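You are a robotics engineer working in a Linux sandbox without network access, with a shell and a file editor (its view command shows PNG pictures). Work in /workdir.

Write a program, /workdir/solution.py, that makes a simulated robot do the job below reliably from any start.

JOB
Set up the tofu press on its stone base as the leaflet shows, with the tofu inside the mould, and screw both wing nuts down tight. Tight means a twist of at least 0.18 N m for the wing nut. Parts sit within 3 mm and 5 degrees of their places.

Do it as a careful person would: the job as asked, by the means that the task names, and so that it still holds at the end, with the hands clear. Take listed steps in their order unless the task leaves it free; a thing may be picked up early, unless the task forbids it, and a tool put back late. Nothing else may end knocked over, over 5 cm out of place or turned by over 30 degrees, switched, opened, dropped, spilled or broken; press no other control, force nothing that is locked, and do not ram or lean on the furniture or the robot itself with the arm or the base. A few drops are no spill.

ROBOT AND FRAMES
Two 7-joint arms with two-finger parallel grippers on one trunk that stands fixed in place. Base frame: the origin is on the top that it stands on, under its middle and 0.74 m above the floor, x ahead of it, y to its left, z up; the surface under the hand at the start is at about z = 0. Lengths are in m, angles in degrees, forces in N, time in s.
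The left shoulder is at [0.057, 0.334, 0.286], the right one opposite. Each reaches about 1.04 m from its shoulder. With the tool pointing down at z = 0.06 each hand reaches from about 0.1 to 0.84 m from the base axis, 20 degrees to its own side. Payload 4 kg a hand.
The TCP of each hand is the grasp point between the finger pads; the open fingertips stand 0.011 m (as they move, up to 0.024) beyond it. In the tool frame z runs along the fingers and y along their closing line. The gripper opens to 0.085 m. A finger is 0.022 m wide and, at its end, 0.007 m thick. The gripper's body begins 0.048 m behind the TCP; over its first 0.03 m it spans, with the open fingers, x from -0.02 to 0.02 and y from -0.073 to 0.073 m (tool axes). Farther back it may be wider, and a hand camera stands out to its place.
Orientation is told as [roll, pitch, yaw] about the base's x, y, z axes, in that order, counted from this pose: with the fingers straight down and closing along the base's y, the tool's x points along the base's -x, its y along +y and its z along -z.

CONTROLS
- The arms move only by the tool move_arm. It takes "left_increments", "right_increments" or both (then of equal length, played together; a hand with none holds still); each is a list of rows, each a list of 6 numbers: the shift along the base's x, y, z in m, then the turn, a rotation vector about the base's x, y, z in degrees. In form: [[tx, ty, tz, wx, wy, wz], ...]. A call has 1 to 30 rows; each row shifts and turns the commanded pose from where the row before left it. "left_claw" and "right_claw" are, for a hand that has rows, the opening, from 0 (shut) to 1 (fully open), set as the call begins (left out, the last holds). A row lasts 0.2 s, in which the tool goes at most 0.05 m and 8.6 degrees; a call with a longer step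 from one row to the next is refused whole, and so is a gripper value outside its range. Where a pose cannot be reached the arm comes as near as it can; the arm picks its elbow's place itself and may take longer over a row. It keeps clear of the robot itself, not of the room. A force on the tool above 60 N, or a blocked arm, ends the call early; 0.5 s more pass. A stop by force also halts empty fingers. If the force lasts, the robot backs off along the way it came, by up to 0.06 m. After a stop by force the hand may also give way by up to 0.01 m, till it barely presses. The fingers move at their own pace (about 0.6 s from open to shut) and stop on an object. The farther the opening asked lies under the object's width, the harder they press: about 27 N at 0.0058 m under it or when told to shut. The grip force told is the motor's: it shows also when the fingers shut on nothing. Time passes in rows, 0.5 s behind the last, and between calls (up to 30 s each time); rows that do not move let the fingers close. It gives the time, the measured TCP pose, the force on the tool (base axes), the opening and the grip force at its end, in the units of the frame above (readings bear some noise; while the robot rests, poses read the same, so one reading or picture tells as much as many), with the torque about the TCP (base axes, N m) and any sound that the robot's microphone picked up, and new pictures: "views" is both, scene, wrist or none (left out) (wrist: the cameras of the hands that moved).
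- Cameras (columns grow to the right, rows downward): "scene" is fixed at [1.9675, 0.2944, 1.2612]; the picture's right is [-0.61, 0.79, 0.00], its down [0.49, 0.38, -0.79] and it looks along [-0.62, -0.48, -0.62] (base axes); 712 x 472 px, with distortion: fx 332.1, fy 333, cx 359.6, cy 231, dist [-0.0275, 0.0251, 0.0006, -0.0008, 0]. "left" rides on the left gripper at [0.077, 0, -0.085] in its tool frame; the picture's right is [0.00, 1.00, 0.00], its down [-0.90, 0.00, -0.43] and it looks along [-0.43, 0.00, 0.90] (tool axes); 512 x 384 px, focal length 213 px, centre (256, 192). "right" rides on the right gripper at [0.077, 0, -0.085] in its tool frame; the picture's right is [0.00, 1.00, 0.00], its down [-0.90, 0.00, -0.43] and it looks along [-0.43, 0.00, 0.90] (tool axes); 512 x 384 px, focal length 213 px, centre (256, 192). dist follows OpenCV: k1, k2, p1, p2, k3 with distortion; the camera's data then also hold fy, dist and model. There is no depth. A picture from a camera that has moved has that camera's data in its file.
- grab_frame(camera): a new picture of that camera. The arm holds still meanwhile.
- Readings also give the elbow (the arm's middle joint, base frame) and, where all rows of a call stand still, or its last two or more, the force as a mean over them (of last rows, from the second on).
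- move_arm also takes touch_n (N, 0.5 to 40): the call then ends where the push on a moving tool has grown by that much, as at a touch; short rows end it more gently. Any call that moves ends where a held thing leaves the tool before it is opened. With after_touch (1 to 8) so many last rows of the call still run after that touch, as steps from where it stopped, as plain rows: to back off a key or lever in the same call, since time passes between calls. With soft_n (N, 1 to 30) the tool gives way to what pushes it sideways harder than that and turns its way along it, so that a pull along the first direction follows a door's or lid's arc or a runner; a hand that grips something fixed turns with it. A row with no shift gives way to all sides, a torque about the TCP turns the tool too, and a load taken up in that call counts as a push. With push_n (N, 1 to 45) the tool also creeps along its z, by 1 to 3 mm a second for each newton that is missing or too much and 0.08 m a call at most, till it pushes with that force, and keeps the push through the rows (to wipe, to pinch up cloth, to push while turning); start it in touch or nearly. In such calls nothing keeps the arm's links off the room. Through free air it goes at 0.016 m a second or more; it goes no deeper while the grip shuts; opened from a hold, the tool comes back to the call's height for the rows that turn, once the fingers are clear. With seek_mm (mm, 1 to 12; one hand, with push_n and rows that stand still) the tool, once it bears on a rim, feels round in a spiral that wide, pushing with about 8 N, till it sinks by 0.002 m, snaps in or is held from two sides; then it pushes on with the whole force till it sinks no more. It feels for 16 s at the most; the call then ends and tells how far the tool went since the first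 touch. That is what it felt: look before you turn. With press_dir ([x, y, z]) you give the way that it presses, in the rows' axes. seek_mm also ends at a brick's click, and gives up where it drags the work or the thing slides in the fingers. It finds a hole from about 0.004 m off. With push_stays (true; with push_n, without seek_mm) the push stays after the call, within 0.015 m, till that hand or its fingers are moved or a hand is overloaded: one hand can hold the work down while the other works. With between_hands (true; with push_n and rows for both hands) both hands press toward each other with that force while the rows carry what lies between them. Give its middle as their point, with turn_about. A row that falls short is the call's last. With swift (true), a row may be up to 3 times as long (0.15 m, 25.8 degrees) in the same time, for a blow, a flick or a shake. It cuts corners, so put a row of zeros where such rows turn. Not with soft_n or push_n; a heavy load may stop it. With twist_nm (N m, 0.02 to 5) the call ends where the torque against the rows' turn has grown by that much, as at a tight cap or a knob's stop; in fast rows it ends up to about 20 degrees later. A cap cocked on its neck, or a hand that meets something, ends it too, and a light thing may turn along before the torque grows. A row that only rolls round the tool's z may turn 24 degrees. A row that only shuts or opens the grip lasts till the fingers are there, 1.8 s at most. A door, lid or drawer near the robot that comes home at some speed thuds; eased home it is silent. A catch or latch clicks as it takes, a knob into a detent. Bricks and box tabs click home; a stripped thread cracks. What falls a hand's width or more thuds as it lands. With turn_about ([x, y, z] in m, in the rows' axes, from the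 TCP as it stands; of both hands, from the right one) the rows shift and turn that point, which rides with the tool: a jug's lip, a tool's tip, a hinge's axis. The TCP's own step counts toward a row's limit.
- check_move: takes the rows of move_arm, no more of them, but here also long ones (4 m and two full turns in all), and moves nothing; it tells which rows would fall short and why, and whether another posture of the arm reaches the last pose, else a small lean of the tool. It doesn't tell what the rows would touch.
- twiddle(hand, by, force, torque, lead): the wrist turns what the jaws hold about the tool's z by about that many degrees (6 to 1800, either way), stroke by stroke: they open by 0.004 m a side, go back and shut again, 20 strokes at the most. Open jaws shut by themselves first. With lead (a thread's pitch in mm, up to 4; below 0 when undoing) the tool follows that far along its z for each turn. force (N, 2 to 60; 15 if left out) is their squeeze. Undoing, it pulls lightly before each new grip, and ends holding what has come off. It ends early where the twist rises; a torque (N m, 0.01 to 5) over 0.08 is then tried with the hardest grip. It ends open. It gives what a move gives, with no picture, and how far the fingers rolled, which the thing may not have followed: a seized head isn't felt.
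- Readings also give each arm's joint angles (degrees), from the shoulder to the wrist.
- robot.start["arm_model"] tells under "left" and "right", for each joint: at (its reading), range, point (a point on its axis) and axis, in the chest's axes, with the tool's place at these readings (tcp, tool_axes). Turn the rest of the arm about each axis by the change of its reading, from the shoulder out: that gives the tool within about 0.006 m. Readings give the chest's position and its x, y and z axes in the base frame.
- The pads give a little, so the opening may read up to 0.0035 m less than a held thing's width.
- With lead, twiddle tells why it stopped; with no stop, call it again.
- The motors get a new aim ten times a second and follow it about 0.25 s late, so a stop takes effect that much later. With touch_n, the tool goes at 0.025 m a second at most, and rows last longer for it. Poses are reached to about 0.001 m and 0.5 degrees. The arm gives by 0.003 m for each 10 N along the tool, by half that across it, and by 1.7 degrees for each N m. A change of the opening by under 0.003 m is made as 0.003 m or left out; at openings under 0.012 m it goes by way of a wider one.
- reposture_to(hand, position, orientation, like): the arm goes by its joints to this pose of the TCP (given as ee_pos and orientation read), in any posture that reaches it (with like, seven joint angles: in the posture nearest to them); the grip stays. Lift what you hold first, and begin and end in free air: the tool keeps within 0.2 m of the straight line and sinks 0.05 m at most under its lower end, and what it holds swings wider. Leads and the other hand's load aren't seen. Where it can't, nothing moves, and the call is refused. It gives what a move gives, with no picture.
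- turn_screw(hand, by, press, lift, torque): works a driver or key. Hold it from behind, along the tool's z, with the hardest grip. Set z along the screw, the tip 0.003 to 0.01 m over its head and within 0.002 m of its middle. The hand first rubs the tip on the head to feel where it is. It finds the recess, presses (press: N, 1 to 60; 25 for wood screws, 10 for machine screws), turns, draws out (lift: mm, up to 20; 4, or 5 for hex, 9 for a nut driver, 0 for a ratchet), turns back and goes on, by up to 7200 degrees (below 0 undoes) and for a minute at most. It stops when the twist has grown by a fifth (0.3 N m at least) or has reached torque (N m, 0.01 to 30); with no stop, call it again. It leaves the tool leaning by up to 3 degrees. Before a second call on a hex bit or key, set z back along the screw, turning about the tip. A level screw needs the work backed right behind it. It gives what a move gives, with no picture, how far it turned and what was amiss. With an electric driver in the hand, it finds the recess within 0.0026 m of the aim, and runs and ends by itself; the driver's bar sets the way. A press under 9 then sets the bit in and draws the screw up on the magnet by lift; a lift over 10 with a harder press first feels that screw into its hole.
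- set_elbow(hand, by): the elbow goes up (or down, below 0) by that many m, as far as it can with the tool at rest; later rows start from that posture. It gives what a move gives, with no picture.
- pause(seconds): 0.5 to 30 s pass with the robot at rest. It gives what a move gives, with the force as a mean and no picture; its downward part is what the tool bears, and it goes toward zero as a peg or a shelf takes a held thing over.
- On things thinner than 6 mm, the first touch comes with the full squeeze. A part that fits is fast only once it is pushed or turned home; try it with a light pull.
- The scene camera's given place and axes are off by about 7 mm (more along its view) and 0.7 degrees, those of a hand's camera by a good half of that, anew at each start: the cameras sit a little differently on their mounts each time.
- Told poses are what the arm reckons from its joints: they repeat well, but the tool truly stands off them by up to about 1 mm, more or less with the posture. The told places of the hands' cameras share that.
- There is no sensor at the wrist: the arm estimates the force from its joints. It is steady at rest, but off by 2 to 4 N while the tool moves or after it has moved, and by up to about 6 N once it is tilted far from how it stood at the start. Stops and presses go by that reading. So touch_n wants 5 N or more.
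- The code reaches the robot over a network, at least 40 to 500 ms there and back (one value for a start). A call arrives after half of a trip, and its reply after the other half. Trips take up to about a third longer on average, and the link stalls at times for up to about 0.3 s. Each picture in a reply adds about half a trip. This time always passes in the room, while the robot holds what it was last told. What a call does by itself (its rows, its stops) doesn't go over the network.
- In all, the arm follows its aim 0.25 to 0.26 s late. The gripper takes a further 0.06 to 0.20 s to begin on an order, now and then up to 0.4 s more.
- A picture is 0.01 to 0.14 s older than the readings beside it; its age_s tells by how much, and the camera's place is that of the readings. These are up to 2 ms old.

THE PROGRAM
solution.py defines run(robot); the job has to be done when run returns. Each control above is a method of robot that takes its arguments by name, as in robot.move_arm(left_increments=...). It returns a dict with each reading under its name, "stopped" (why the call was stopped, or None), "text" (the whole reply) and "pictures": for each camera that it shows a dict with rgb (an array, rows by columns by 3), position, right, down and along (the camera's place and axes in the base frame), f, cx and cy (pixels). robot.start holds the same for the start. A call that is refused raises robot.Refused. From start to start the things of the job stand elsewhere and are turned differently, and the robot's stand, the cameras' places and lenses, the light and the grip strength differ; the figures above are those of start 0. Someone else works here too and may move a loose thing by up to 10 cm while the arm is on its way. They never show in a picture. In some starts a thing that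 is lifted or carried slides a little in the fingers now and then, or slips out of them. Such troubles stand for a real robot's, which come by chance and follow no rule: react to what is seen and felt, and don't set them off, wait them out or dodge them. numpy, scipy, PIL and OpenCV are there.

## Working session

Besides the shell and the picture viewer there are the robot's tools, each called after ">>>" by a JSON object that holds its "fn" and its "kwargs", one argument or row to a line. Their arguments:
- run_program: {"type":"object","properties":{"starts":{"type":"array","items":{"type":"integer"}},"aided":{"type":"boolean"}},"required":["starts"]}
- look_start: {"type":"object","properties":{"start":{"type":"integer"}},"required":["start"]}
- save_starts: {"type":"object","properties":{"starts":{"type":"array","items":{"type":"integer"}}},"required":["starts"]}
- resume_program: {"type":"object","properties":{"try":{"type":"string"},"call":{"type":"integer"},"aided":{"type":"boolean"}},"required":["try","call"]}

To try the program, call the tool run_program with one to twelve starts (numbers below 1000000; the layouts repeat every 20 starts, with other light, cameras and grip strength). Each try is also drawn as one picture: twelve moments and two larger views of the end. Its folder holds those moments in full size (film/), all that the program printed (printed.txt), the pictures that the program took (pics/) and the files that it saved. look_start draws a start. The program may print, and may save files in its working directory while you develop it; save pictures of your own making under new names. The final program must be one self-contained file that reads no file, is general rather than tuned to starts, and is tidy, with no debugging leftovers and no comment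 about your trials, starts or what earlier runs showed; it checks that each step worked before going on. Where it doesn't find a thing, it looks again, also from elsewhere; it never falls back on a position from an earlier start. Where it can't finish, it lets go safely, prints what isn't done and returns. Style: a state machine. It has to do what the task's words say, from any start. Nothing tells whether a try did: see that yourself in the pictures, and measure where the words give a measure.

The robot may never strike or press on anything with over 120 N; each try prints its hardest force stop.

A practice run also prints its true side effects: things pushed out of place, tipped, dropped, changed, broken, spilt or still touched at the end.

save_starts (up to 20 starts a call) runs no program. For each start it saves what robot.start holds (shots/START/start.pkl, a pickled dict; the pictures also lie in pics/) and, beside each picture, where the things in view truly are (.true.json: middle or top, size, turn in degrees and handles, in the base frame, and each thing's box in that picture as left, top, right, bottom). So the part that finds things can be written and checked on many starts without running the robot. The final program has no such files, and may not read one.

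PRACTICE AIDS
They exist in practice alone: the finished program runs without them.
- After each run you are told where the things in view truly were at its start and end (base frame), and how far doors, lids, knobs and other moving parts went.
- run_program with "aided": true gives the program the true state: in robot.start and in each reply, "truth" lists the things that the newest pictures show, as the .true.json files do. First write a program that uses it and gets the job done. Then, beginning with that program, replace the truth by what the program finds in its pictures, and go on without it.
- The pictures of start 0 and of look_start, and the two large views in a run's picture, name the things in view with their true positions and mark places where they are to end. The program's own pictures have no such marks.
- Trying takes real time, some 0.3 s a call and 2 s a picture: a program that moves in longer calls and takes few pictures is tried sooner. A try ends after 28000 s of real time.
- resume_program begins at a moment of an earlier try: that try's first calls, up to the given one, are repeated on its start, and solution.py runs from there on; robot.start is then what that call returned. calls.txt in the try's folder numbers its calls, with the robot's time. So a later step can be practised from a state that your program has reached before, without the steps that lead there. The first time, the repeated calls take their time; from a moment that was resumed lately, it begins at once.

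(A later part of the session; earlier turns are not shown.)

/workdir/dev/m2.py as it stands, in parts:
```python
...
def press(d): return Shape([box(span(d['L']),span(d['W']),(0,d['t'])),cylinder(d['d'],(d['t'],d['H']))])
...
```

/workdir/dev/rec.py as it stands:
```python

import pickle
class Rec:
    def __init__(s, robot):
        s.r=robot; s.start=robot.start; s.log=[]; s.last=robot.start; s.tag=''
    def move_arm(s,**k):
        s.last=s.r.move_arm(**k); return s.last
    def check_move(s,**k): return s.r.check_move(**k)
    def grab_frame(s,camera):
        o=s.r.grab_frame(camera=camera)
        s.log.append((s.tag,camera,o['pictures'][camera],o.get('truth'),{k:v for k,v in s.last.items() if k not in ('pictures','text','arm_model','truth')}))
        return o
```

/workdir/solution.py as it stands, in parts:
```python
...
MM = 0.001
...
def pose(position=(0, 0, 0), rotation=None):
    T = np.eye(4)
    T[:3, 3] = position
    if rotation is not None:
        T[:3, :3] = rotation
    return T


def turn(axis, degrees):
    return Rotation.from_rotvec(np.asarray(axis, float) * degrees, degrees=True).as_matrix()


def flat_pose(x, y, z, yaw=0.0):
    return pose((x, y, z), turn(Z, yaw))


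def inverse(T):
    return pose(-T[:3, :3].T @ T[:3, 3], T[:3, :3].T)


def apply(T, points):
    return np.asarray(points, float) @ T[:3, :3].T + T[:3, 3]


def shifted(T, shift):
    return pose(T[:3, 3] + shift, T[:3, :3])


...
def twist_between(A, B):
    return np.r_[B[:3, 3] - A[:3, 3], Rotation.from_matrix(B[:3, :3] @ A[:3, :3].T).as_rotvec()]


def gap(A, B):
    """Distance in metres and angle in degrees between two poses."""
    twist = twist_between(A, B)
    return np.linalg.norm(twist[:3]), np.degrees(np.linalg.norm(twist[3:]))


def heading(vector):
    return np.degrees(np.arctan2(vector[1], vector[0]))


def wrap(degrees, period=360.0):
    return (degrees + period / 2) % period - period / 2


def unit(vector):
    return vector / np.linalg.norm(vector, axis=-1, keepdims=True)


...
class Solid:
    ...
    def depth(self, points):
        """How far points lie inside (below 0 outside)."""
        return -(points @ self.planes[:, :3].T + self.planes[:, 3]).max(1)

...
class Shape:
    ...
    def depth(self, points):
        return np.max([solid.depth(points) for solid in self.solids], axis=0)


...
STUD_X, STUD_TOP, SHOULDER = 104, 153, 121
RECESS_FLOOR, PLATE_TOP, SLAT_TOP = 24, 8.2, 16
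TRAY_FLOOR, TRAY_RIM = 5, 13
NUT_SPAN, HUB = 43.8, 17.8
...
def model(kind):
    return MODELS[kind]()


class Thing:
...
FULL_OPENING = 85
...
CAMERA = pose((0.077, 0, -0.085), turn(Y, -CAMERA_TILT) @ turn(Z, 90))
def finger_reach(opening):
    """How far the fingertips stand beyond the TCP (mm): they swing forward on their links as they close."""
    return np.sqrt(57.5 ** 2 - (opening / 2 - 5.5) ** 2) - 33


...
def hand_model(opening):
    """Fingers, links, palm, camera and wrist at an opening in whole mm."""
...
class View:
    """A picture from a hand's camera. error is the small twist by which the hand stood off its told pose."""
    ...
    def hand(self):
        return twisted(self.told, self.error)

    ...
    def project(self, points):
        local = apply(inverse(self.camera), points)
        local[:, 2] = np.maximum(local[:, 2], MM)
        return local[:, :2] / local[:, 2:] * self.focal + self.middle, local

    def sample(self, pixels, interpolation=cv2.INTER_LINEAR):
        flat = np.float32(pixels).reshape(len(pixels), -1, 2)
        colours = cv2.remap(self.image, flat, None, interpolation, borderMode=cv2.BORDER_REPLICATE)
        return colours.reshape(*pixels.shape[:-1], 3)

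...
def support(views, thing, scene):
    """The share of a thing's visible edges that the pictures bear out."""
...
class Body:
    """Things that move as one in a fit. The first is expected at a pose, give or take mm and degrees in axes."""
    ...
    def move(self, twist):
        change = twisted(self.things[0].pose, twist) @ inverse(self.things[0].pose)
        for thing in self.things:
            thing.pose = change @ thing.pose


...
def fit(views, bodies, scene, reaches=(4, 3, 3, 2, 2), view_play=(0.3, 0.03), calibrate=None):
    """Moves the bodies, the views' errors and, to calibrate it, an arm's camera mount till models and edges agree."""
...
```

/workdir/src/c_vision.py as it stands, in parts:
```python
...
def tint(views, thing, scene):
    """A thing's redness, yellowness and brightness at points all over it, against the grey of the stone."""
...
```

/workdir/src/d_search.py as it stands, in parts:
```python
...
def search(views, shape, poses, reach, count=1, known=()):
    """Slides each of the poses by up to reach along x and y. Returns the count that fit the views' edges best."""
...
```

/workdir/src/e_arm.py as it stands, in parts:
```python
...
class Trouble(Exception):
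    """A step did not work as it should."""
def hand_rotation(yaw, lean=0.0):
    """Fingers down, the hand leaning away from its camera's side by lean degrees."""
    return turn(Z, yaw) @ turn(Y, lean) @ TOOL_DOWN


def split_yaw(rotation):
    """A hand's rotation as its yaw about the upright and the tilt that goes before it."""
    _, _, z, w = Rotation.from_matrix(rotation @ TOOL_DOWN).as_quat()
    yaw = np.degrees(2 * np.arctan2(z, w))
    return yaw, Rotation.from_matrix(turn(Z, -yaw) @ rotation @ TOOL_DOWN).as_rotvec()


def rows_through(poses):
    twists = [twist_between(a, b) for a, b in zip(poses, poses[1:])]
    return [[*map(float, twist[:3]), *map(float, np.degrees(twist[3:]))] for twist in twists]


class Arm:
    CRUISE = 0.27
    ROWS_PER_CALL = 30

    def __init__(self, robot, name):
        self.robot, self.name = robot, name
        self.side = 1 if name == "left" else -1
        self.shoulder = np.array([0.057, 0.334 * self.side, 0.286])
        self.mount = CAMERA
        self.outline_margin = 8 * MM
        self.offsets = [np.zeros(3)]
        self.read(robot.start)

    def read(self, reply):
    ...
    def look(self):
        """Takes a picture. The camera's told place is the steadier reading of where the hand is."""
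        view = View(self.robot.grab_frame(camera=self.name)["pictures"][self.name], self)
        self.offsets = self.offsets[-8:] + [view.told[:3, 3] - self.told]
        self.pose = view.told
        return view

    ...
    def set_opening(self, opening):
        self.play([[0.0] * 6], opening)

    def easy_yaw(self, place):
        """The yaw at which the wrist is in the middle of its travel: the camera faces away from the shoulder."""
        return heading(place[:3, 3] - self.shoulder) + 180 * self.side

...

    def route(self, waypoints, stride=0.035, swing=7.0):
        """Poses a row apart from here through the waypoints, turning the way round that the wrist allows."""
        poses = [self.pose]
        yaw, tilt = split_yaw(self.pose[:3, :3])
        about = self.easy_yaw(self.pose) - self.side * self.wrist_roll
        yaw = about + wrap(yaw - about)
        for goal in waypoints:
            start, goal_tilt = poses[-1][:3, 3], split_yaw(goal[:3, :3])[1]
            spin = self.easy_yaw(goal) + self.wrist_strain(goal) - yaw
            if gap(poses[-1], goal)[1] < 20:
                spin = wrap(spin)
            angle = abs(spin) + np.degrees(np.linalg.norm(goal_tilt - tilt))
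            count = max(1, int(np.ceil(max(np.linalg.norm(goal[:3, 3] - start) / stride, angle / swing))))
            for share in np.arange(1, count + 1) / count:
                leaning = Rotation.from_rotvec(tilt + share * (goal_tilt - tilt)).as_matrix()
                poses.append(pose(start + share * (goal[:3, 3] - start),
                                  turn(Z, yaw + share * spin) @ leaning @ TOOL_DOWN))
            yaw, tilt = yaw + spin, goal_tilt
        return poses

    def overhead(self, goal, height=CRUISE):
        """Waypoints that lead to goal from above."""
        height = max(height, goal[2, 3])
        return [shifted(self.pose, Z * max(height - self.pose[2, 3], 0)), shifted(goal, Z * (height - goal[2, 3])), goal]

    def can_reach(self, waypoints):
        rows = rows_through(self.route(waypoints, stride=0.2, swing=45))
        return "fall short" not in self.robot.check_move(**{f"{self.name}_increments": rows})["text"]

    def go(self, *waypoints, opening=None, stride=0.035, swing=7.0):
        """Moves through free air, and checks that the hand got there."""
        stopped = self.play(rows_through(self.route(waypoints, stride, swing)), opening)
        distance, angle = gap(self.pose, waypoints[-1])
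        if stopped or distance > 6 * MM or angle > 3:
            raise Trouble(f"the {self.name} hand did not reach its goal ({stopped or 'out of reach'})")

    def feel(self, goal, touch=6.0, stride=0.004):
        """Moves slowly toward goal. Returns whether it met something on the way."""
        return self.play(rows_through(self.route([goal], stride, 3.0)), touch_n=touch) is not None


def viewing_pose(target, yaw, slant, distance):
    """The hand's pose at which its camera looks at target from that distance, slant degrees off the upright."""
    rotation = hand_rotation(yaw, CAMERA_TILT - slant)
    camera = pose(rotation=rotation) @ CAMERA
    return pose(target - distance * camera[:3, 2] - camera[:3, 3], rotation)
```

```bash
cd /workdir
python - <<'E'
s=open('src/e_arm.py').read()
i=s.index('    def overhead'); j=s.index('    def can_reach')
s=s[:i]+'''    def slack(self, place):
        """How many degrees the joints stay short of their ends at a pose of the hand, with the elbow up."""
        axis = place[:3, 2]
        wrist = place[:3, 3] - self.HAND * axis - self.shoulder
        distance = np.linalg.norm(wrist)
        bend = (distance ** 2 - self.UPPER_ARM ** 2 - self.FOREARM ** 2) / (2 * self.UPPER_ARM * self.FOREARM)
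        if abs(bend) >= 1:
            return -90.0
        outward = wrist / distance
        along = (distance ** 2 + self.UPPER_ARM ** 2 - self.FOREARM ** 2) / (2 * distance)
        elbow = along * outward + np.sqrt(self.UPPER_ARM ** 2 - along ** 2) * unit(Z - outward * outward[2])
        forearm = unit(wrist - elbow)
        sideways = unit(forearm - axis * (forearm @ axis))
        bend, pitch, roll = np.degrees(np.arccos(np.clip([bend, forearm @ axis, sideways @ place[:3, 0]], -1, 1)))
        return min(2 * (145 - bend), bend - 10, 117 - pitch, (165 - roll) / 2)

'''+s[j:]
s=s.replace("    CRUISE = 0.27\n","    UPPER_ARM, FOREARM, HAND = 0.4208, 0.3143, 0.3095\n")
s=s.replace("        self.outline_margin = 8 * MM\n","        self.outline_margin = 8 * MM\n        self.grey = np.ones(3)\n")
s=s.replace('''        rows = rows_through(self.route(waypoints, stride=0.2, swing=45))
        return "fall short" not in self.robot.check_move(**{f"{self.name}_increments": rows})["text"]''','''        rows = rows_through(self.route(waypoints, stride=0.4, swing=60))[:self.ROWS_PER_CALL]
        return "fall short" not in self.robot.check_move(**{f"{self.name}_increments": rows})["text"]''')
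open('src/e_arm.py','w').write(s)
E
cat > src/f_bench.py <<'E'


# ---------------------------------------------------------------- what is known of the table

Look = namedtuple("Look", "redness yellowness brightness")
ANY = (-9, 9)
GREY, WOOD = Look((-0.1, 0.12), (-0.15, 0.16), (0.5, 9)), Look((0.12, 0.6), (0.12, 0.7), ANY)
LOOKS = {"base": Look(ANY, ANY, ANY), "tofu": GREY, "leaflet": Look((-0.1, 0.2), (-0.15, 0.24), (0.7, 9)),
         "tray": Look(ANY, ANY, (0, 0.65))}

LYING = turn(X, 90)
RESTS = {"wing nut": [LYING, np.eye(3)]}


def resting(kind, rotation, spot, ground):
    """The pose at which a thing, turned so, lies on the ground with its middle over the spot."""
    shape = model(kind)
    middle = rotation @ shape.centre
    return pose((spot[0] - middle[0], spot[1] - middle[1], ground - (shape.corners @ rotation[2]).min()), rotation)


def rest_poses(kind, spot, ground, rests=None):
    """Poses over a spot in all the ways that the thing can be turned about the upright."""
    step = np.clip(np.degrees(4 * MM / model(kind).radius), 2, 12)
    poses = []
    for rest in rests or RESTS.get(kind, [np.eye(3)]):
        upright = abs(rest[2, 2]) > 0.99
        yaws = [0] if upright and kind == "block" else np.arange(0, 180 if upright else 360, step)
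        poses += [resting(kind, turn(Z, yaw) @ rest, spot, ground) for yaw in yaws]
    return poses


def levelled(place, height):
    return flat_pose(*place[:2, 3], height, heading(place[:3, 0]))


def looks_right(views, thing, scene):
    redness, yellowness, brightness = tint(views, thing, scene)
    if len(redness) < 5:
        return False
    if thing.kind == "wing nut":
        return np.mean(yellowness - 1.5 * redness > 0.3) > 0.2
    ranges = LOOKS.get(thing.kind, WOOD)
    return all(low < np.median(values) < high for values, (low, high) in zip((redness, yellowness, brightness), ranges))


def clearance(shape, place, things):
    """About the least gap between a shape and the things or the table; below 0 where they overlap."""
    points = apply(place, np.vstack([shape.points, shape.corners]))
    least = points[:, 2].min()
    for thing in things:
        near = points[np.linalg.norm(points - thing.centre, axis=1) < thing.shape.radius + 0.03]
        if len(near):
            theirs = apply(inverse(place) @ thing.pose, thing.shape.points[::1 + len(thing.shape.points) // 900])
            least = min(least, -thing.shape.depth(apply(inverse(thing.pose), near)).max(), -shape.depth(theirs).max())
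    return least


class Bench:
    """The things that have been found: furnishings, loose parts, and the press (its base and what sits on it)."""

    def __init__(self):
        self.furnishings, self.loose, self.press = [], [], []

    @property
    def things(self):
        return self.furnishings + self.loose + self.press

    @property
    def base(self):
        return self.press[0]

    def others(self, thing):
        return [other for other in self.things if other is not thing]

    def seated(self, kind):
        """Poses of the parts of a kind that sit on the base, in its frame."""
        return [inverse(self.base.pose) @ part.pose for part in self.press if part.kind == kind]

    def ground(self, spot):
        for tray in self.furnishings:
            if tray.kind == "tray" and tray.shape.depth(apply(inverse(tray.pose), [[*spot[:2], 2.5 * MM]]))[0] > 0:
                return TRAY_FLOOR * MM
        return 0.0

    def detect(self, views, kind, poses, reach, count=4):
        """Searches the views for a thing not yet known. Returns (support, thing) for the likely finds, best first."""
        known = [thing for thing in self.things if thing.kind != "tray"]
        finds = []
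        for place in search(views, model(kind), poses, reach, count, known):
            thing = Thing(kind, place)
            fit(views, [Body([thing], (5, 5, 3), (0.5, 0.5, 5))], self.things, view_play=(0.05, 0.005))
            if looks_right(views, thing, self.things):
                finds.append((support(views, thing, self.things), thing))
        return sorted(finds, key=lambda find: -find[0])

    def press_body(self, mm=2.0, degrees=0.5):
        return Body(self.press, (mm, mm, 0.7), (0.08, 0.08, degrees), expected=levelled(self.base.pose, 0))

    def follow_press(self, views, reach=0.02):
        """Finds the press anew near its last place. Returns whether the views bear it out."""
        swings = np.arange(-2, 3) * 2 if reach < 0.05 else np.arange(-90, 90, 2.5)
        poses = [levelled(self.base.pose, 0) @ flat_pose(0, 0, 0, swing) for swing in swings]
        before = self.base.pose
        self.press_body().move(twist_between(before, search(views, self.base.shape, poses, reach)[0]))
        fit(views, [self.press_body(5, 3)], self.things, reaches=(5, 4, 3, 3, 2, 2))
        if support(views, self.base, self.things) > 0.55:
            return True
        self.press_body().move(twist_between(self.base.pose, before))
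        return False
E
cat > src/g_parts.py <<'E'


# ---------------------------------------------------------------- how each part is gripped and where it goes

Grip = namedtuple("Grip", "hand width cost")
"""hand: the hand's pose in the part's frame; width: the part's width between the pads (mm)."""

ORDER = ["drain board", "tofu", "long board", "long board", "short board", "short board",
         "pressing board", "block", "crossbar", "wing nut", "wing nut"]

# How far above its seat a part first meets a close fit, and its sideways play there (mm).
Fit = namedtuple("Fit", "entry play")
FITS = {"drain board": Fit(4, 1.5), "tofu": Fit(2, 2.0), "long board": Fit(20, 1.0), "short board": Fit(60, 0.7),
        "pressing board": Fit(16, 1.3), "block": Fit(27, 1.0), "crossbar": Fit(31, 0.6), "wing nut": Fit(11, 0.6)}


def grip_at(tips, width, yaw, lean, cost=0.0):
    """A grip whose fingertips end around the point tips (mm), closing along the part's y turned by yaw."""
    rotation = hand_rotation(yaw, lean)
    return Grip(pose((tips - rotation[:, 2] * finger_reach(width)) * MM, rotation), width, cost)


def grips(kind):
    """The ways to hold an upright part for fitting it."""
    def top_grips(tips, width, leans, yaws=(0, 180)):
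        return [grip_at(np.add(tips, (0, 0, 11 * np.sin(np.radians(abs(lean))))), width, yaw, lean, rank)
                for rank, lean in enumerate(leans) for yaw in yaws]

    all_round = range(0, 360, 30)
    if kind == "drain board":
        return [grip for side in SIGNS for grip in top_grips((0, 46.85 * side, 17.5), 13.7, (0, 10, -10))]
    if kind == "tofu":
        return top_grips((0, 0, 8), 52, (15, 25, 0, -15))
    if kind == "long board":
        return top_grips((0, 0, 46.5), 10, (10, 0, -10))
    if kind == "short board":
        return [grip_at(np.array([8 * np.sign(lean) * np.cos(np.radians(yaw)), 0, 49.5]), 10, yaw, lean, rank)
                for rank, lean in enumerate((18, -18)) for yaw in (0, 180)]
    if kind == "pressing board":
        return top_grips((0, 0, 19), 15, (0, 10, -10, -20), all_round)
    if kind == "block":
        return top_grips((0, 0, 12), 42, (0, 10, -10, -20), all_round)
    if kind == "crossbar":
        return top_grips((0, 0, 2), 28, (10, 0, -10))
    return top_grips((0, 0, 8), NUT_SPAN, (0,), (90, 270))


def seats(bench, kind):
    """The poses, in the base's frame, at which a part may end, judged by the parts that sit there already."""
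    def on(below, x, y, z):
        return levelled(below, below[2, 3]) @ pose((x * MM, y * MM, z * MM))

    def middle(poses):
        return np.mean([place[:3, 3] for place in poses], axis=0)

    if kind == "drain board":
        places = [on(np.eye(4), 0, 0, RECESS_FLOOR)]
    elif kind == "tofu":
        places = [on(*bench.seated("drain board"), 0, 0, SLAT_TOP)]
    elif kind == "long board":
        places = [on(*bench.seated("drain board"), 0, 34 * side, PLATE_TOP) for side in SIGNS]
        for first in bench.seated(kind):
            taken, free = sorted(places, key=lambda place: gap(place, first)[0])
            places = [shifted(free, np.clip(first[:3, 3] - taken[:3, 3], -0.5 * MM, 0.5 * MM) * (1, 1, 0))]
    elif kind == "short board":
        places = []
        for end in SIGNS:
            a, b = (apply(board, (0.055 * end * np.sign(board[0, 0]), 0, 0)) for board in bench.seated("long board"))
            across = 90 + np.clip(wrap(heading(b - a) - 90, 180), -0.7, 0.7)
            places.append(flat_pose(*(a + b) / 2, across))
        places = [place for place in places if all(gap(place, other)[0] > 0.02 for other in bench.seated(kind))]
    elif kind == "pressing board":
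        sides, ends = bench.seated("long board"), bench.seated("short board")
        yaw = np.mean([wrap(heading(side[:3, 0]), 180) for side in sides])
        places = [flat_pose(middle(ends)[0], middle(sides)[1], bench.seated("tofu")[0][2, 3] + 36 * MM, yaw)]
    elif kind == "block":
        places = [on(*bench.seated("pressing board"), 0, 0, 10) @ flat_pose(0, 0, 0, yaw) for yaw in (0, 60, 120)]
    elif kind == "crossbar":
        places = [flat_pose(0, 0, max(bench.seated("block")[0][2, 3] + 36 * MM, SHOULDER * MM))]
    else:
        places = [flat_pose(STUD_X * MM * end, 0, (STUD_TOP - FITS[kind].entry) * MM, yaw)
                  for end in SIGNS for yaw in (0, 45, 90, 135)
                  if all(nut[0, 3] * end < 0 for nut in bench.seated(kind))]
    return [place @ flat_pose(0, 0, 0, yaw) for place in places for yaw in (0, 180)]


def misfit(part, goal):
    """How far the part's underside lies beside the goal's at its worst point, and how far above it at most (mm)."""
    corners = part.shape.corners[part.shape.corners[:, 2] < MM]
    if part.kind in ("block", "wing nut"):
        corners = np.zeros((1, 3))
    error = (apply(inverse(goal) @ part.pose, corners) - corners) / MM
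    return np.abs(error[:, :2]).max(), error[:, 2].max()
E
cat > src/h_job.py <<'E'


# ---------------------------------------------------------------- the job, as a state machine

class Job:
    """Each state is a method that does one thing, checks it, and returns the next state."""

    ATTEMPTS = 7
    SIDES = {"right": ["drain board", "tofu", "pressing board", "block", "wing nut"],
             "left": ["crossbar", "long board", "long board", "short board", "short board", "wing nut"]}

    def __init__(self, robot):
        self.arms = {name: Arm(robot, name) for name in ("right", "left")}
        self.arm = self.arms["right"]
        self.bench = Bench()
        self.todo = list(ORDER)
        self.part = None
        self.hold = None
        self.grip = self.seat = None
        self.troubles = 0
        self.surveys = 0

    def run(self):
        state = self.get_bearings
        while state:
            try:
                note(state.__name__, self.todo[:1])
                state = state()
            except Trouble as trouble:
                print(f"{self.todo[0]}: {trouble}")
                return

    # ------------------------------------------------------------ moving about

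    def is_clear(self, place, opening, margin, hold=None, ignoring=None):
        """Whether the hand at a pose, and the part if it is held there, stay margin mm off all else."""
        things = [thing for thing in self.bench.things if thing is not ignoring]
        if hold is not None:
            things = [thing for thing in things if thing is not self.part]
            if clearance(self.part.shape, place @ hold, things) < margin * MM:
                return False
        return clearance(hand_model(round(opening)), place, things) > margin * MM

    def way(self, start, goal, opening, hold=None):
        """Waypoints up from start, across at the lowest clear height, and down to goal."""
        arm = self.arm
        for height in np.arange(max(start[2, 3], goal[2, 3]), 0.45, 0.02):
            ends = [shifted(place, Z * (height - place[2, 3])) for place in (start, goal)]
            if all(self.is_clear(place, opening, 15, hold)
                   for place in arm.route(ends[1:], stride=0.025, swing=20, start=ends[0])):
                return [*ends, goal]
        raise Trouble("there is no clear way for the hand")

    def travel(self, goal, opening=None):
        waypoints = self.way(self.arm.pose, goal, opening or self.arm.opening, self.hold)
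        if not self.arm.can_reach(waypoints):
            raise Trouble(f"the {self.arm.name} arm cannot reach its goal")
        self.arm.go(*waypoints, opening=opening, stride=0.035 if self.hold is None else 0.02)

    def use(self, arm):
        if arm is not self.arm:
            self.park()
        self.arm = arm

    def park(self):
        self.travel(pose((0.40, 0.46 * self.arm.side, 0.30), hand_rotation(90 * self.arm.side)), FULL_OPENING)

    def look_at(self, target, distance, angles):
        """Pictures of a target, each from about a (turn from the easiest yaw, slant) that the hand can take."""
        views = []
        for swing, slant in angles:
            yaw = self.arm.easy_yaw(pose(target)) - self.arm.side * swing
            options = (viewing_pose(target, yaw + dy, slant + ds, distance + dd)
                       for dd in (0, 0.04, 0.08) for dy in (0, 25, -25, 50, -50) for ds in (0, 12, 24, -12))
            for place in options:
                if self.arm.slack(place) > 10 and self.is_clear(place, FULL_OPENING, 17):
                    self.travel(place, FULL_OPENING)
                    views.append(self.arm.look())
                    break
        if not views:
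            raise Trouble("the hand finds no place to look from")
        return views

    def overview(self):
        """Pictures of the table on the side of the arm, from other places each time."""
        arm, views = self.arm, []
        nudge = np.array([(0, 0), (0.05, -0.06), (-0.04, 0.06)][self.surveys % 3])
        for spot, yaw in (((0.52, 0.28), 35), ((0.44, 0.20), 90), ((0.44, 0.28), 140)):
            x, y = spot + nudge
            place = viewing_pose(np.array([x, y * arm.side, 0]), yaw * arm.side, 18, 0.44)
            self.travel(place, FULL_OPENING)
            views.append(arm.look())
        return views

    # ------------------------------------------------------------ states: finding things

    def get_bearings(self):
        """Finds the base and the furnishings, and learns how each camera sits on its hand."""
        bench = self.bench
        for arm in self.arms.values():
            self.arm = arm
            views = self.overview()
            if not bench.press:
                finds = [find for view in views
                         for find in bench.detect([view], "base", rest_poses("base", (0.52, 0), 0), 0.2, 2)]
                share, base = max(finds, key=lambda find: find[0])
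                note("base", share)
                if share < 0.5:
                    raise Trouble("the stone base was not found")
                bench.press = [base]
            self.calibrate()
            for kind, poses, reach in (
                    ("leaflet", [flat_pose(0.2, 0, 0, yaw) for yaw in range(70, 111, 2)], 0.16),
                    ("tray", rest_poses("tray", (0.48, 0.29 * arm.side), 0), 0.2)):
                if kind == "tray" or not bench.furnishings:
                    finds = bench.detect(views, kind, poses, reach, 6)
                    note(kind, [round(f[0], 2) for f in finds])
                    bench.furnishings += [thing for share, thing in finds[:1] if share > 0.45]
            self.take_stock(views)
            self.park()
        return self.next_part

    def calibrate(self):
        """Looks at the base from all round, and finds the camera mount with which the pictures agree."""
        arm, base = self.arm, self.bench.base
        views = self.look_at(base.pose[:3, 3] + 0.05 * Z, 0.30, ((-100, 25), (-35, 15), (35, 40), (100, 5), (60, 15)))
        for view in views:
            poses = [levelled(base.pose, 0) @ flat_pose(0, 0, 0, swing) for swing in (-2, 0, 2)]
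            view.error[:3] = base.pose[:3, 3] - search([view], base.shape, poses, 0.03)[0][:3, 3]
        body = Body([base], (30, 30, 0.7), (0.05, 0.05, 10), expected=levelled(base.pose, 0))
        fit(views, [body], [], reaches=(7, 6, 5, 4, 3, 3), view_play=(6, 0.5))
        fit(views, [body], [], reaches=(3, 3, 2, 2, 2, 2), calibrate=arm)
        note("cal", [round(support([view], base, []), 2) for view in views], twist_between(CAMERA, arm.mount) * 1000)
        if len(views) < 3 or min(support([view], base, []) for view in views) < 0.55:
            arm.mount = CAMERA
            raise Trouble(f"the pictures of the {arm.name} camera do not agree")
        arm.outline_margin = 1.5 * MM
        arm.grey = np.median(np.vstack([view.sample(view.project(apply(base.pose, base.shape.core[:16]))[0])
                                        for view in views]), axis=0)

    def take_stock(self, views):
        """Finds the loose parts that are still to be fitted on this arm's side."""
        bench, side = self.bench, self.arm.side
        bench.loose = [part for part in bench.loose if part.pose[1, 3] * side < 0]
        for kind in self.SIDES[self.arm.name]:
            if sum(part.kind == kind for part in bench.loose) < self.todo.count(kind):
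                poses = rest_poses(kind, (0.46, 0.29 * side), (13 if kind == "crossbar" else 3) * MM)
                finds = bench.detect(views, kind, poses, 0.24)
                note(kind, [round(f[0], 2) for f in finds], finds[0][1].centre * 1000 if finds else "")
                bench.loose += [part for share, part in finds[:1] if share > 0.42]

    def next_part(self):
        if not self.todo or self.todo[0] == "wing nut":
            return self.finish
        self.part = next(part for part in self.bench.loose if part.kind == self.todo[0])
        self.use(self.arms["left" if self.part.pose[1, 3] > 0 else "right"])
        return self.examine

    def examine(self):
        """Takes a close look at the part from two sides."""
        part, bench = self.part, self.bench
        views = self.look_at(part.centre, 0.14 + 0.6 * part.shape.radius, ((50, 22), (-50, 22)))
        poses = [part.pose @ flat_pose(0, 0, 0, swing) for swing in (0, -3, 3)]
        part.pose = search(views, part.shape, poses, 0.015)[0]
        fit(views, [Body([part], (5, 5, 4), (2, 2, 5))], bench.things, reaches=(6, 5, 4, 3, 2, 2))
        share = support(views, part, bench.things)
        note("examine", share, part.pose[:3, 3] * 1000, Rotation.from_matrix(part.pose[:3, :3]).as_euler("xyz", degrees=True))
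        if share < 0.5:
            raise Trouble("it is not where it was seen")
        return self.plan

    # ------------------------------------------------------------ states: fitting a part

    def plan(self):
        """Chooses a grip and a seat such that the hand is free and at ease both at the part and at the press."""
        part, arm, base = self.part, self.arm, self.bench.base
        lift = (FITS[part.kind].entry + 15) * MM * Z
        options = []
        for grip in grips(part.kind):
            for seat in seats(self.bench, part.kind):
                at_part, at_seat = part.pose @ grip.hand, base.pose @ seat @ grip.hand
                slack = min(arm.slack(place) for place in (at_part, at_seat, shifted(at_seat, lift + 0.03 * Z)))
                if slack > 4:
                    options.append((grip.cost + 100 / slack + gap(at_part, at_seat)[1] / 90, grip, seat))
        for _, grip, seat in sorted(options, key=lambda option: option[0]):
            at_part, at_seat = part.pose @ grip.hand, base.pose @ seat @ grip.hand
            if (self.is_clear(at_part, grip.width + 12, 1, ignoring=part)
                    and self.is_clear(at_seat, grip.width + 7, 1, ignoring=part)):
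                self.grip, self.seat = grip, seat
                note("plan", grip.cost, arm.slack(at_part), arm.slack(at_seat))
                return self.pick
        raise Trouble("no grip is free both at the part and at its seat")

    def pick(self):
        """Looks once more from just above, then grips the part and lifts it."""
        part, arm, grip = self.part, self.arm, self.grip
        opening = grip.width + 12
        self.travel(shifted(part.pose @ grip.hand, 0.05 * Z), opening)
        view = arm.look()
        fit([view], [Body([part], (2, 2, 0.5), (0.3, 0.3, 2))], self.bench.things, view_play=(0.01, 0.001))
        share = support([view], part, self.bench.things)
        if share < 0.5:
            raise Trouble("it is no longer where it was seen")
        goal = part.pose @ grip.hand
        arm.go(shifted(goal, 0.022 * Z), stride=0.015)
        touched = arm.feel(goal)
        if touched and gap(arm.pose, goal)[0] > 3 * MM:
            raise Trouble("the fingers met something")
        arm.set_opening(grip.width - 2 if part.kind == "tofu" else 0)
        note("pick", share, touched, twist_between(goal, arm.pose)[:3] * 1000, arm.opening, arm.squeeze)
        if abs(arm.opening - grip.width) > 4:
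            raise Trouble("the fingers did not close on it")
        self.hold = inverse(arm.pose) @ part.pose
        arm.go(shifted(arm.pose, 0.025 * Z), stride=0.008)
        self.watch(press=False)
        return self.carry

    def watch(self, press=True):
        """Measures in a new picture how the part sits in the hand, and where the press is."""
        part, bench = self.part, self.bench
        view = self.arm.look()
        if self.arm.opening < self.grip.width - 4:
            raise Trouble("it slipped out of the fingers")
        part.pose = view.hand @ self.hold
        bodies = [Body([part], (2, 0.7, 1), (1, 3, 1), axes=view.hand[:3, :3])] + [bench.press_body()] * press
        fit([view], bodies, bench.things, reaches=(5, 4, 3, 3, 2, 2), view_play=(0.01, 0.001))
        self.hold = inverse(view.hand) @ part.pose
        drift = twist_between(inverse(self.grip.hand), self.hold)
        error = twist_between(self.seat, inverse(bench.base.pose) @ part.pose)
        note("  watch", support([view], part, bench.things), support([view], bench.base, bench.things), "hold",
             drift[:3] * 1000, np.degrees(drift[3:]), "err", error[:3] * 1000, np.degrees(error[3:]), "F", self.arm.force)
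        record(view, bench.things)

    def hand_for(self, height):
        """The hand's pose that brings the part so many mm above its seat."""
        return self.bench.base.pose @ shifted(self.seat, height * MM * Z) @ inverse(self.hold)

    def carry(self):
        self.travel(self.hand_for(FITS[self.part.kind].entry + 14))
        return self.line_up

    def line_up(self):
        """Steers the part by sight till it hangs just over its close fit."""
        entry, play = FITS[self.part.kind]
        self.watch()
        for tries, height in enumerate((8, 4.5, 2.5, 2.5, 2.5, 2.5, 2.5)):
            self.arm.go(self.hand_for(entry + height), stride=0.005)
            self.watch()
            if height < 3 and misfit(self.part, self.bench.base.pose @ self.seat)[0] < play * (0.35 + 0.05 * tries):
                break
        return self.lower

    def lower(self):
        """Lets the part down onto its seat by feel."""
        arm, part = self.arm, self.part
        height = misfit(part, self.bench.base.pose @ self.seat)[1]
        touched = arm.feel(shifted(arm.pose, -(height + 2) * MM * Z), touch=5)
        self.watch()
        height = misfit(part, self.bench.base.pose @ self.seat)[1]
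        note("lower", touched, height)
        if height > 2:
            raise Trouble("it does not go home")
        return self.release

    def release(self):
        arm = self.arm
        arm.set_opening(self.grip.width + 7)
        self.hold = None
        arm.go(shifted(arm.pose, 0.05 * Z), stride=0.012)
        return self.inspect

    def inspect(self):
        """Checks from two sides that the part sits where it should."""
        part, bench = self.part, self.bench
        views = self.look_at(part.centre, 0.21, ((-45, 22), (45, 22)))
        fit(views, [Body([part], 3, 3), bench.press_body()], bench.things)
        error = twist_between(self.seat, inverse(bench.base.pose) @ part.pose)
        note("INSPECT", part.kind, support(views, part, bench.things), error[:3] * 1000, np.degrees(error[3:]))
        for view in views:
            record(view, bench.things)
        seen = inverse(bench.base.pose) @ part.pose
        part.pose = bench.base.pose @ levelled(seen, self.seat[2, 3])
        fit(views, [Body([part], (2, 2, 0.3), (0.1, 0.1, 2)), bench.press_body()], bench.things, reaches=(2, 2, 2))
        bench.loose.remove(part)
        bench.press.append(part)
        self.todo.pop(0)
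        return self.next_part

    def finish(self):
        self.park()


def run(robot):
    Job(robot).run()
E
python - <<'E'
s=open('/workdir/src/e_arm.py').read()
i=s.index('    def route'); j=s.index('        for goal in waypoints')
s=s[:i]+'''    def route(self, waypoints, stride=0.035, swing=7.0, start=None):
        """Poses a row apart from here through the waypoints, turning the way round that the wrist allows."""
        poses = [self.pose if start is None else start]
        yaw, tilt = split_yaw(poses[0][:3, :3])
        about = self.easy_yaw(poses[0])
        if gap(poses[0], self.pose)[1] < 5:
            about -= self.side * self.wrist_roll
        yaw = about + wrap(yaw - about)
'''+s[j:]
s=s.replace("            start, goal_tilt = poses[-1][:3, 3],","            origin, goal_tilt = poses[-1][:3, 3],").replace("goal[:3, 3] - start) / stride","goal[:3, 3] - origin) / stride").replace("pose(start + share * (goal[:3, 3] - start),","pose(origin + share * (goal[:3, 3] - origin),")
open('/workdir/src/e_arm.py','w').write(s)
E
cat > dev/dbg.py <<'E'


import pickle as _pickle, time as _time
np.set_printoptions(precision=2, suppress=True, linewidth=200)
_LOG, _OUT, _ROBOT = [], [], []
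def note(*a):
    _OUT.append('%4d ' % _ROBOT[0].n + ' '.join('%.2f' % x if isinstance(x, float) else str(x) for x in a).replace('np.float64',''))
def record(view, things):
    _LOG.append(dict(n=view.n, hand=view.arm.name, camera=view.camera, told=view.told, error=view.error, mount=view.arm.mount, things=[(t.kind, t.pose.copy()) for t in things]))
class _Spy:
    def __init__(s, robot):
        s.r = robot; s.start = robot.start; s.n = 0; s.pics = {}; s.last = robot.start
    def __getattr__(s, name):
        def call(**k):
            s.n += 1
            o = getattr(s.r, name)(**k)
            if name == 'grab_frame':
                s.pics[s.n] = (k['camera'], o['pictures'][k['camera']], o.get('truth'), {a: b for a, b in s.last.items() if a not in ('pictures', 'text', 'arm_model', 'truth')})
            elif name == 'check_move':
                if 'short' in o['text']: note('   check:', o['text'][:200])
            else:
                s.last = o
                if o['stopped'] and 'touch' not in o['stopped']: note('   stop:', o['stopped'])
                for line in o['text'].split('\n'):
                    if 'sound' in line or 'heard' in line: note('   SOUND', line)
            return o
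        return call
_init = View.__init__
def _view_init(self, picture, arm):
    _init(self, picture, arm); self.n = _ROBOT[0].n
View.__init__ = _view_init
_print = print
def print(*a):
    note('PRINT', *a); _print(_ROBOT[0].n, *a)
_run = run
def run(robot):
    spy = _Spy(robot); _ROBOT[:] = [spy]; t0 = _time.process_time()
    try:
        _run(spy)
    finally:
        note('cpu', _time.process_time() - t0)
        open('notes.txt', 'w').write('\n'.join(_OUT) + '\n')
        _pickle.dump((spy.pics, _LOG), open('log.pkl', 'wb'))
E
cat > build.sh <<'E'
#!/bin/sh
# ./build.sh dbg -> with notes and logs ; ./build.sh -> clean final program
cd /workdir
if [ "$1" = dbg ]; then cat src/*.py $2 dev/dbg.py > solution.py; else python dev/strip.py; fi
python -c "import solution"
E
chmod +x build.sh; ./build.sh dbg
```

```text
(no output)
```

>>> {"fn": "run_program", "kwargs": {
  "starts": [0],
  "aided": true
}}

```text
start 0: the program crashed; ended at 116 s after 72 calls; force stops 0; side effects: tofu drain is still touched; picture: runs/011_start0/film.png
truly, at the start (base frame, m): stone press base middle [0.471, 0.059, 0.076], turned -20.0 degrees; drain board middle [0.558, -0.219, 0.019], turned 88.0 degrees; block of tofu middle [0.444, -0.264, 0.023], turned 88.0 degrees; pressing board middle [0.363, -0.261, 0.024], turned 88.0 degrees; round pressure block middle [0.446, -0.144, 0.023], turned 88.0 degrees; press crossbar middle [0.474, 0.45, 0.02], turned -180.0 degrees; long mould board middle [0.489, 0.33, 0.035], turned 90.0 degrees; short mould board middle [0.589, 0.33, 0.035], turned 90.0 degrees; long mould board middle [0.439, 0.33, 0.035], turned 90.0 degrees; short mould board middle [0.539, 0.33, 0.035], turned 90.0 degrees; wing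 nut middle [0.378, -0.115, 0.014], turned 25.0 degrees; wing nut middle [0.342, 0.364, 0.014], turned -170.0 degrees; tofu press leaflet middle [0.184, -0.015, 0.133], turned 93.0 degrees; mould board tray middle [0.474, 0.365, 0.009], turned 90.0 degrees; tofu tray middle [0.478, -0.216, 0.007], turned 88.0 degrees
truly, at the end (base frame, m): stone press base middle [0.471, 0.059, 0.076], turned -20.0 degrees; drain board middle [0.47, 0.058, 0.054], turned -20.0 degrees; block of tofu middle [0.444, -0.264, 0.023], turned 88.0 degrees; pressing board middle [0.363, -0.261, 0.024], turned 88.0 degrees; round pressure block middle [0.446, -0.144, 0.023], turned 88.0 degrees; press crossbar middle [0.474, 0.45, 0.02], turned -180.0 degrees; long mould board middle [0.489, 0.33, 0.035], turned 90.0 degrees; short mould board middle [0.589, 0.33, 0.035], turned 90.0 degrees; long mould board middle [0.439, 0.33, 0.035], turned 90.0 degrees; short mould board middle [0.539, 0.33, 0.035], turned 90.0 degrees; wing nut middle [0.38, -0.114, 0.014], turned 25.0 degrees; wing nut middle [0.342, 0.364, 0.014], turned -170.0 degrees; mould board tray middle [0.474, 0.365, 0.009], turned 90.0 degrees; tofu press leaflet middle [0.184, -0.015, 0.133], turned 93.0 degrees; tofu tray middle [0.478, -0.216, 0.007], turned 88.0 degrees; patchwork cloth middle [0.27, 0.633, 0.024], its own corners [[0.267, 0.645, 0.006], [0.3, 0.749, 0.006], [0.241, 0.596, 0.031], [0.301, 0.58, 0.014]], 15% lying open
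Traceback (most recent call last):
  File "solution.py", line 1234, in run
    _run(spy)
    ~~~~^^^^^
  File "solution.py", line 1195, in run
    Job(robot).run()
    ~~~~~~~~~~~~~~^^
  File "solution.py", line 929, in run
    state = state()
  File "solution.py", line 1146, in line_up
    self.watch()
    ~~~~~~~~~~^^
  File "solution.py", line 1131, in watch
    note("  watch", support([view], part, bench.things), support([view], bench.base, bench.things), "hold",
                                                         ~~~~~~~^^^^^^^^^^^^^^^^^^^^^^^^^^^^^^^^^^
  File "solution.py", line 415, in support
    return sum(hits) / max(len(hits), 0.5 * facing / len(views))
           ~~~~~~~~~~^~~~~~~~~~~~~~~~~~~~~~~~~~~~~~~~~~~~~~~~~~~
ZeroDivisionError: division by zero
```

```bash
cd /workdir && cat $(ls -d runs/* | tail -1)/notes.txt | cut -c1-200
```

```text
   0 get_bearings ['drain board']
   9 base 0.82
  24 cal [(0.79), (0.76), (0.78), (0.83), (0.73)] [ 1.2   2.71  3.23  3.79 -0.91  3.41]
  24 leaflet [(1.0), (0.47), (0.47), (0.43), (0.27), (0.25)]
  24 tray [(0.93)]
  24 drain board [(0.76), (0.55), (0.55), (0.46)] [ 558.21 -218.17   20.14]
  24 tofu [(0.85), (0.59), (0.52)] [ 444.46 -262.98   24.01]
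  24 pressing board [(0.86), (0.44), (0.4), (0.38)] [ 364.06 -259.65   25.58]
  24 block [(0.87), (0.25)] [ 446.52 -143.68   23.05]
  24 wing nut [(0.65), (0.27)] [ 378.6  -114.08   15.4 ]
  50 cal [(0.69), (0.64), (0.73), (0.6), (0.65)] [-0.94 -0.05 -6.14  1.16  3.01  3.83]
  50 tray [(0.83), (0.62), (0.54), (0.5), (0.44)]
  50 crossbar [(0.75)] [473.43 450.14  20.46]
  50 long board [(0.7), (0.62), (0.52), (0.48)] [437.8  330.97  34.79]
  50 long board [(0.62), (0.5), (0.45), (0.42)] [488.44 330.37  35.59]
  50 short board [(0.71), (0.56), (0.54), (0.52)] [538.39 330.96  35.66]
  50 short board [(0.56), (0.38), (0.38), (0.25)] [588.   330.87  35.17]
  50 wing nut [(0.53), (0.3)] [342.71 363.81  14.22]
  52 next_part ['drain board']
  54 examine ['drain board']
  60 examine 0.82 [ 558.25 -217.57    4.4 ] [ 0.29  0.14 87.68]
  60 plan ['drain board']
  60 plan 0 46.01 49.52
  60 pick ['drain board']
  66 pick 0.82 False [-0.23 -0.16  0.97] 14.10 26.90
  68   watch 0.78 0.00 hold [-0.02 -0.35  0.88] [-0.15  0.13 -0.  ] err [-174.89  227.3     5.43] [  0.36  -0.22 107.87] F [-0.9  1.8 -0.8]
  68 carry ['drain board']
  71 line_up ['drain board']
  72 cpu 19.09
```

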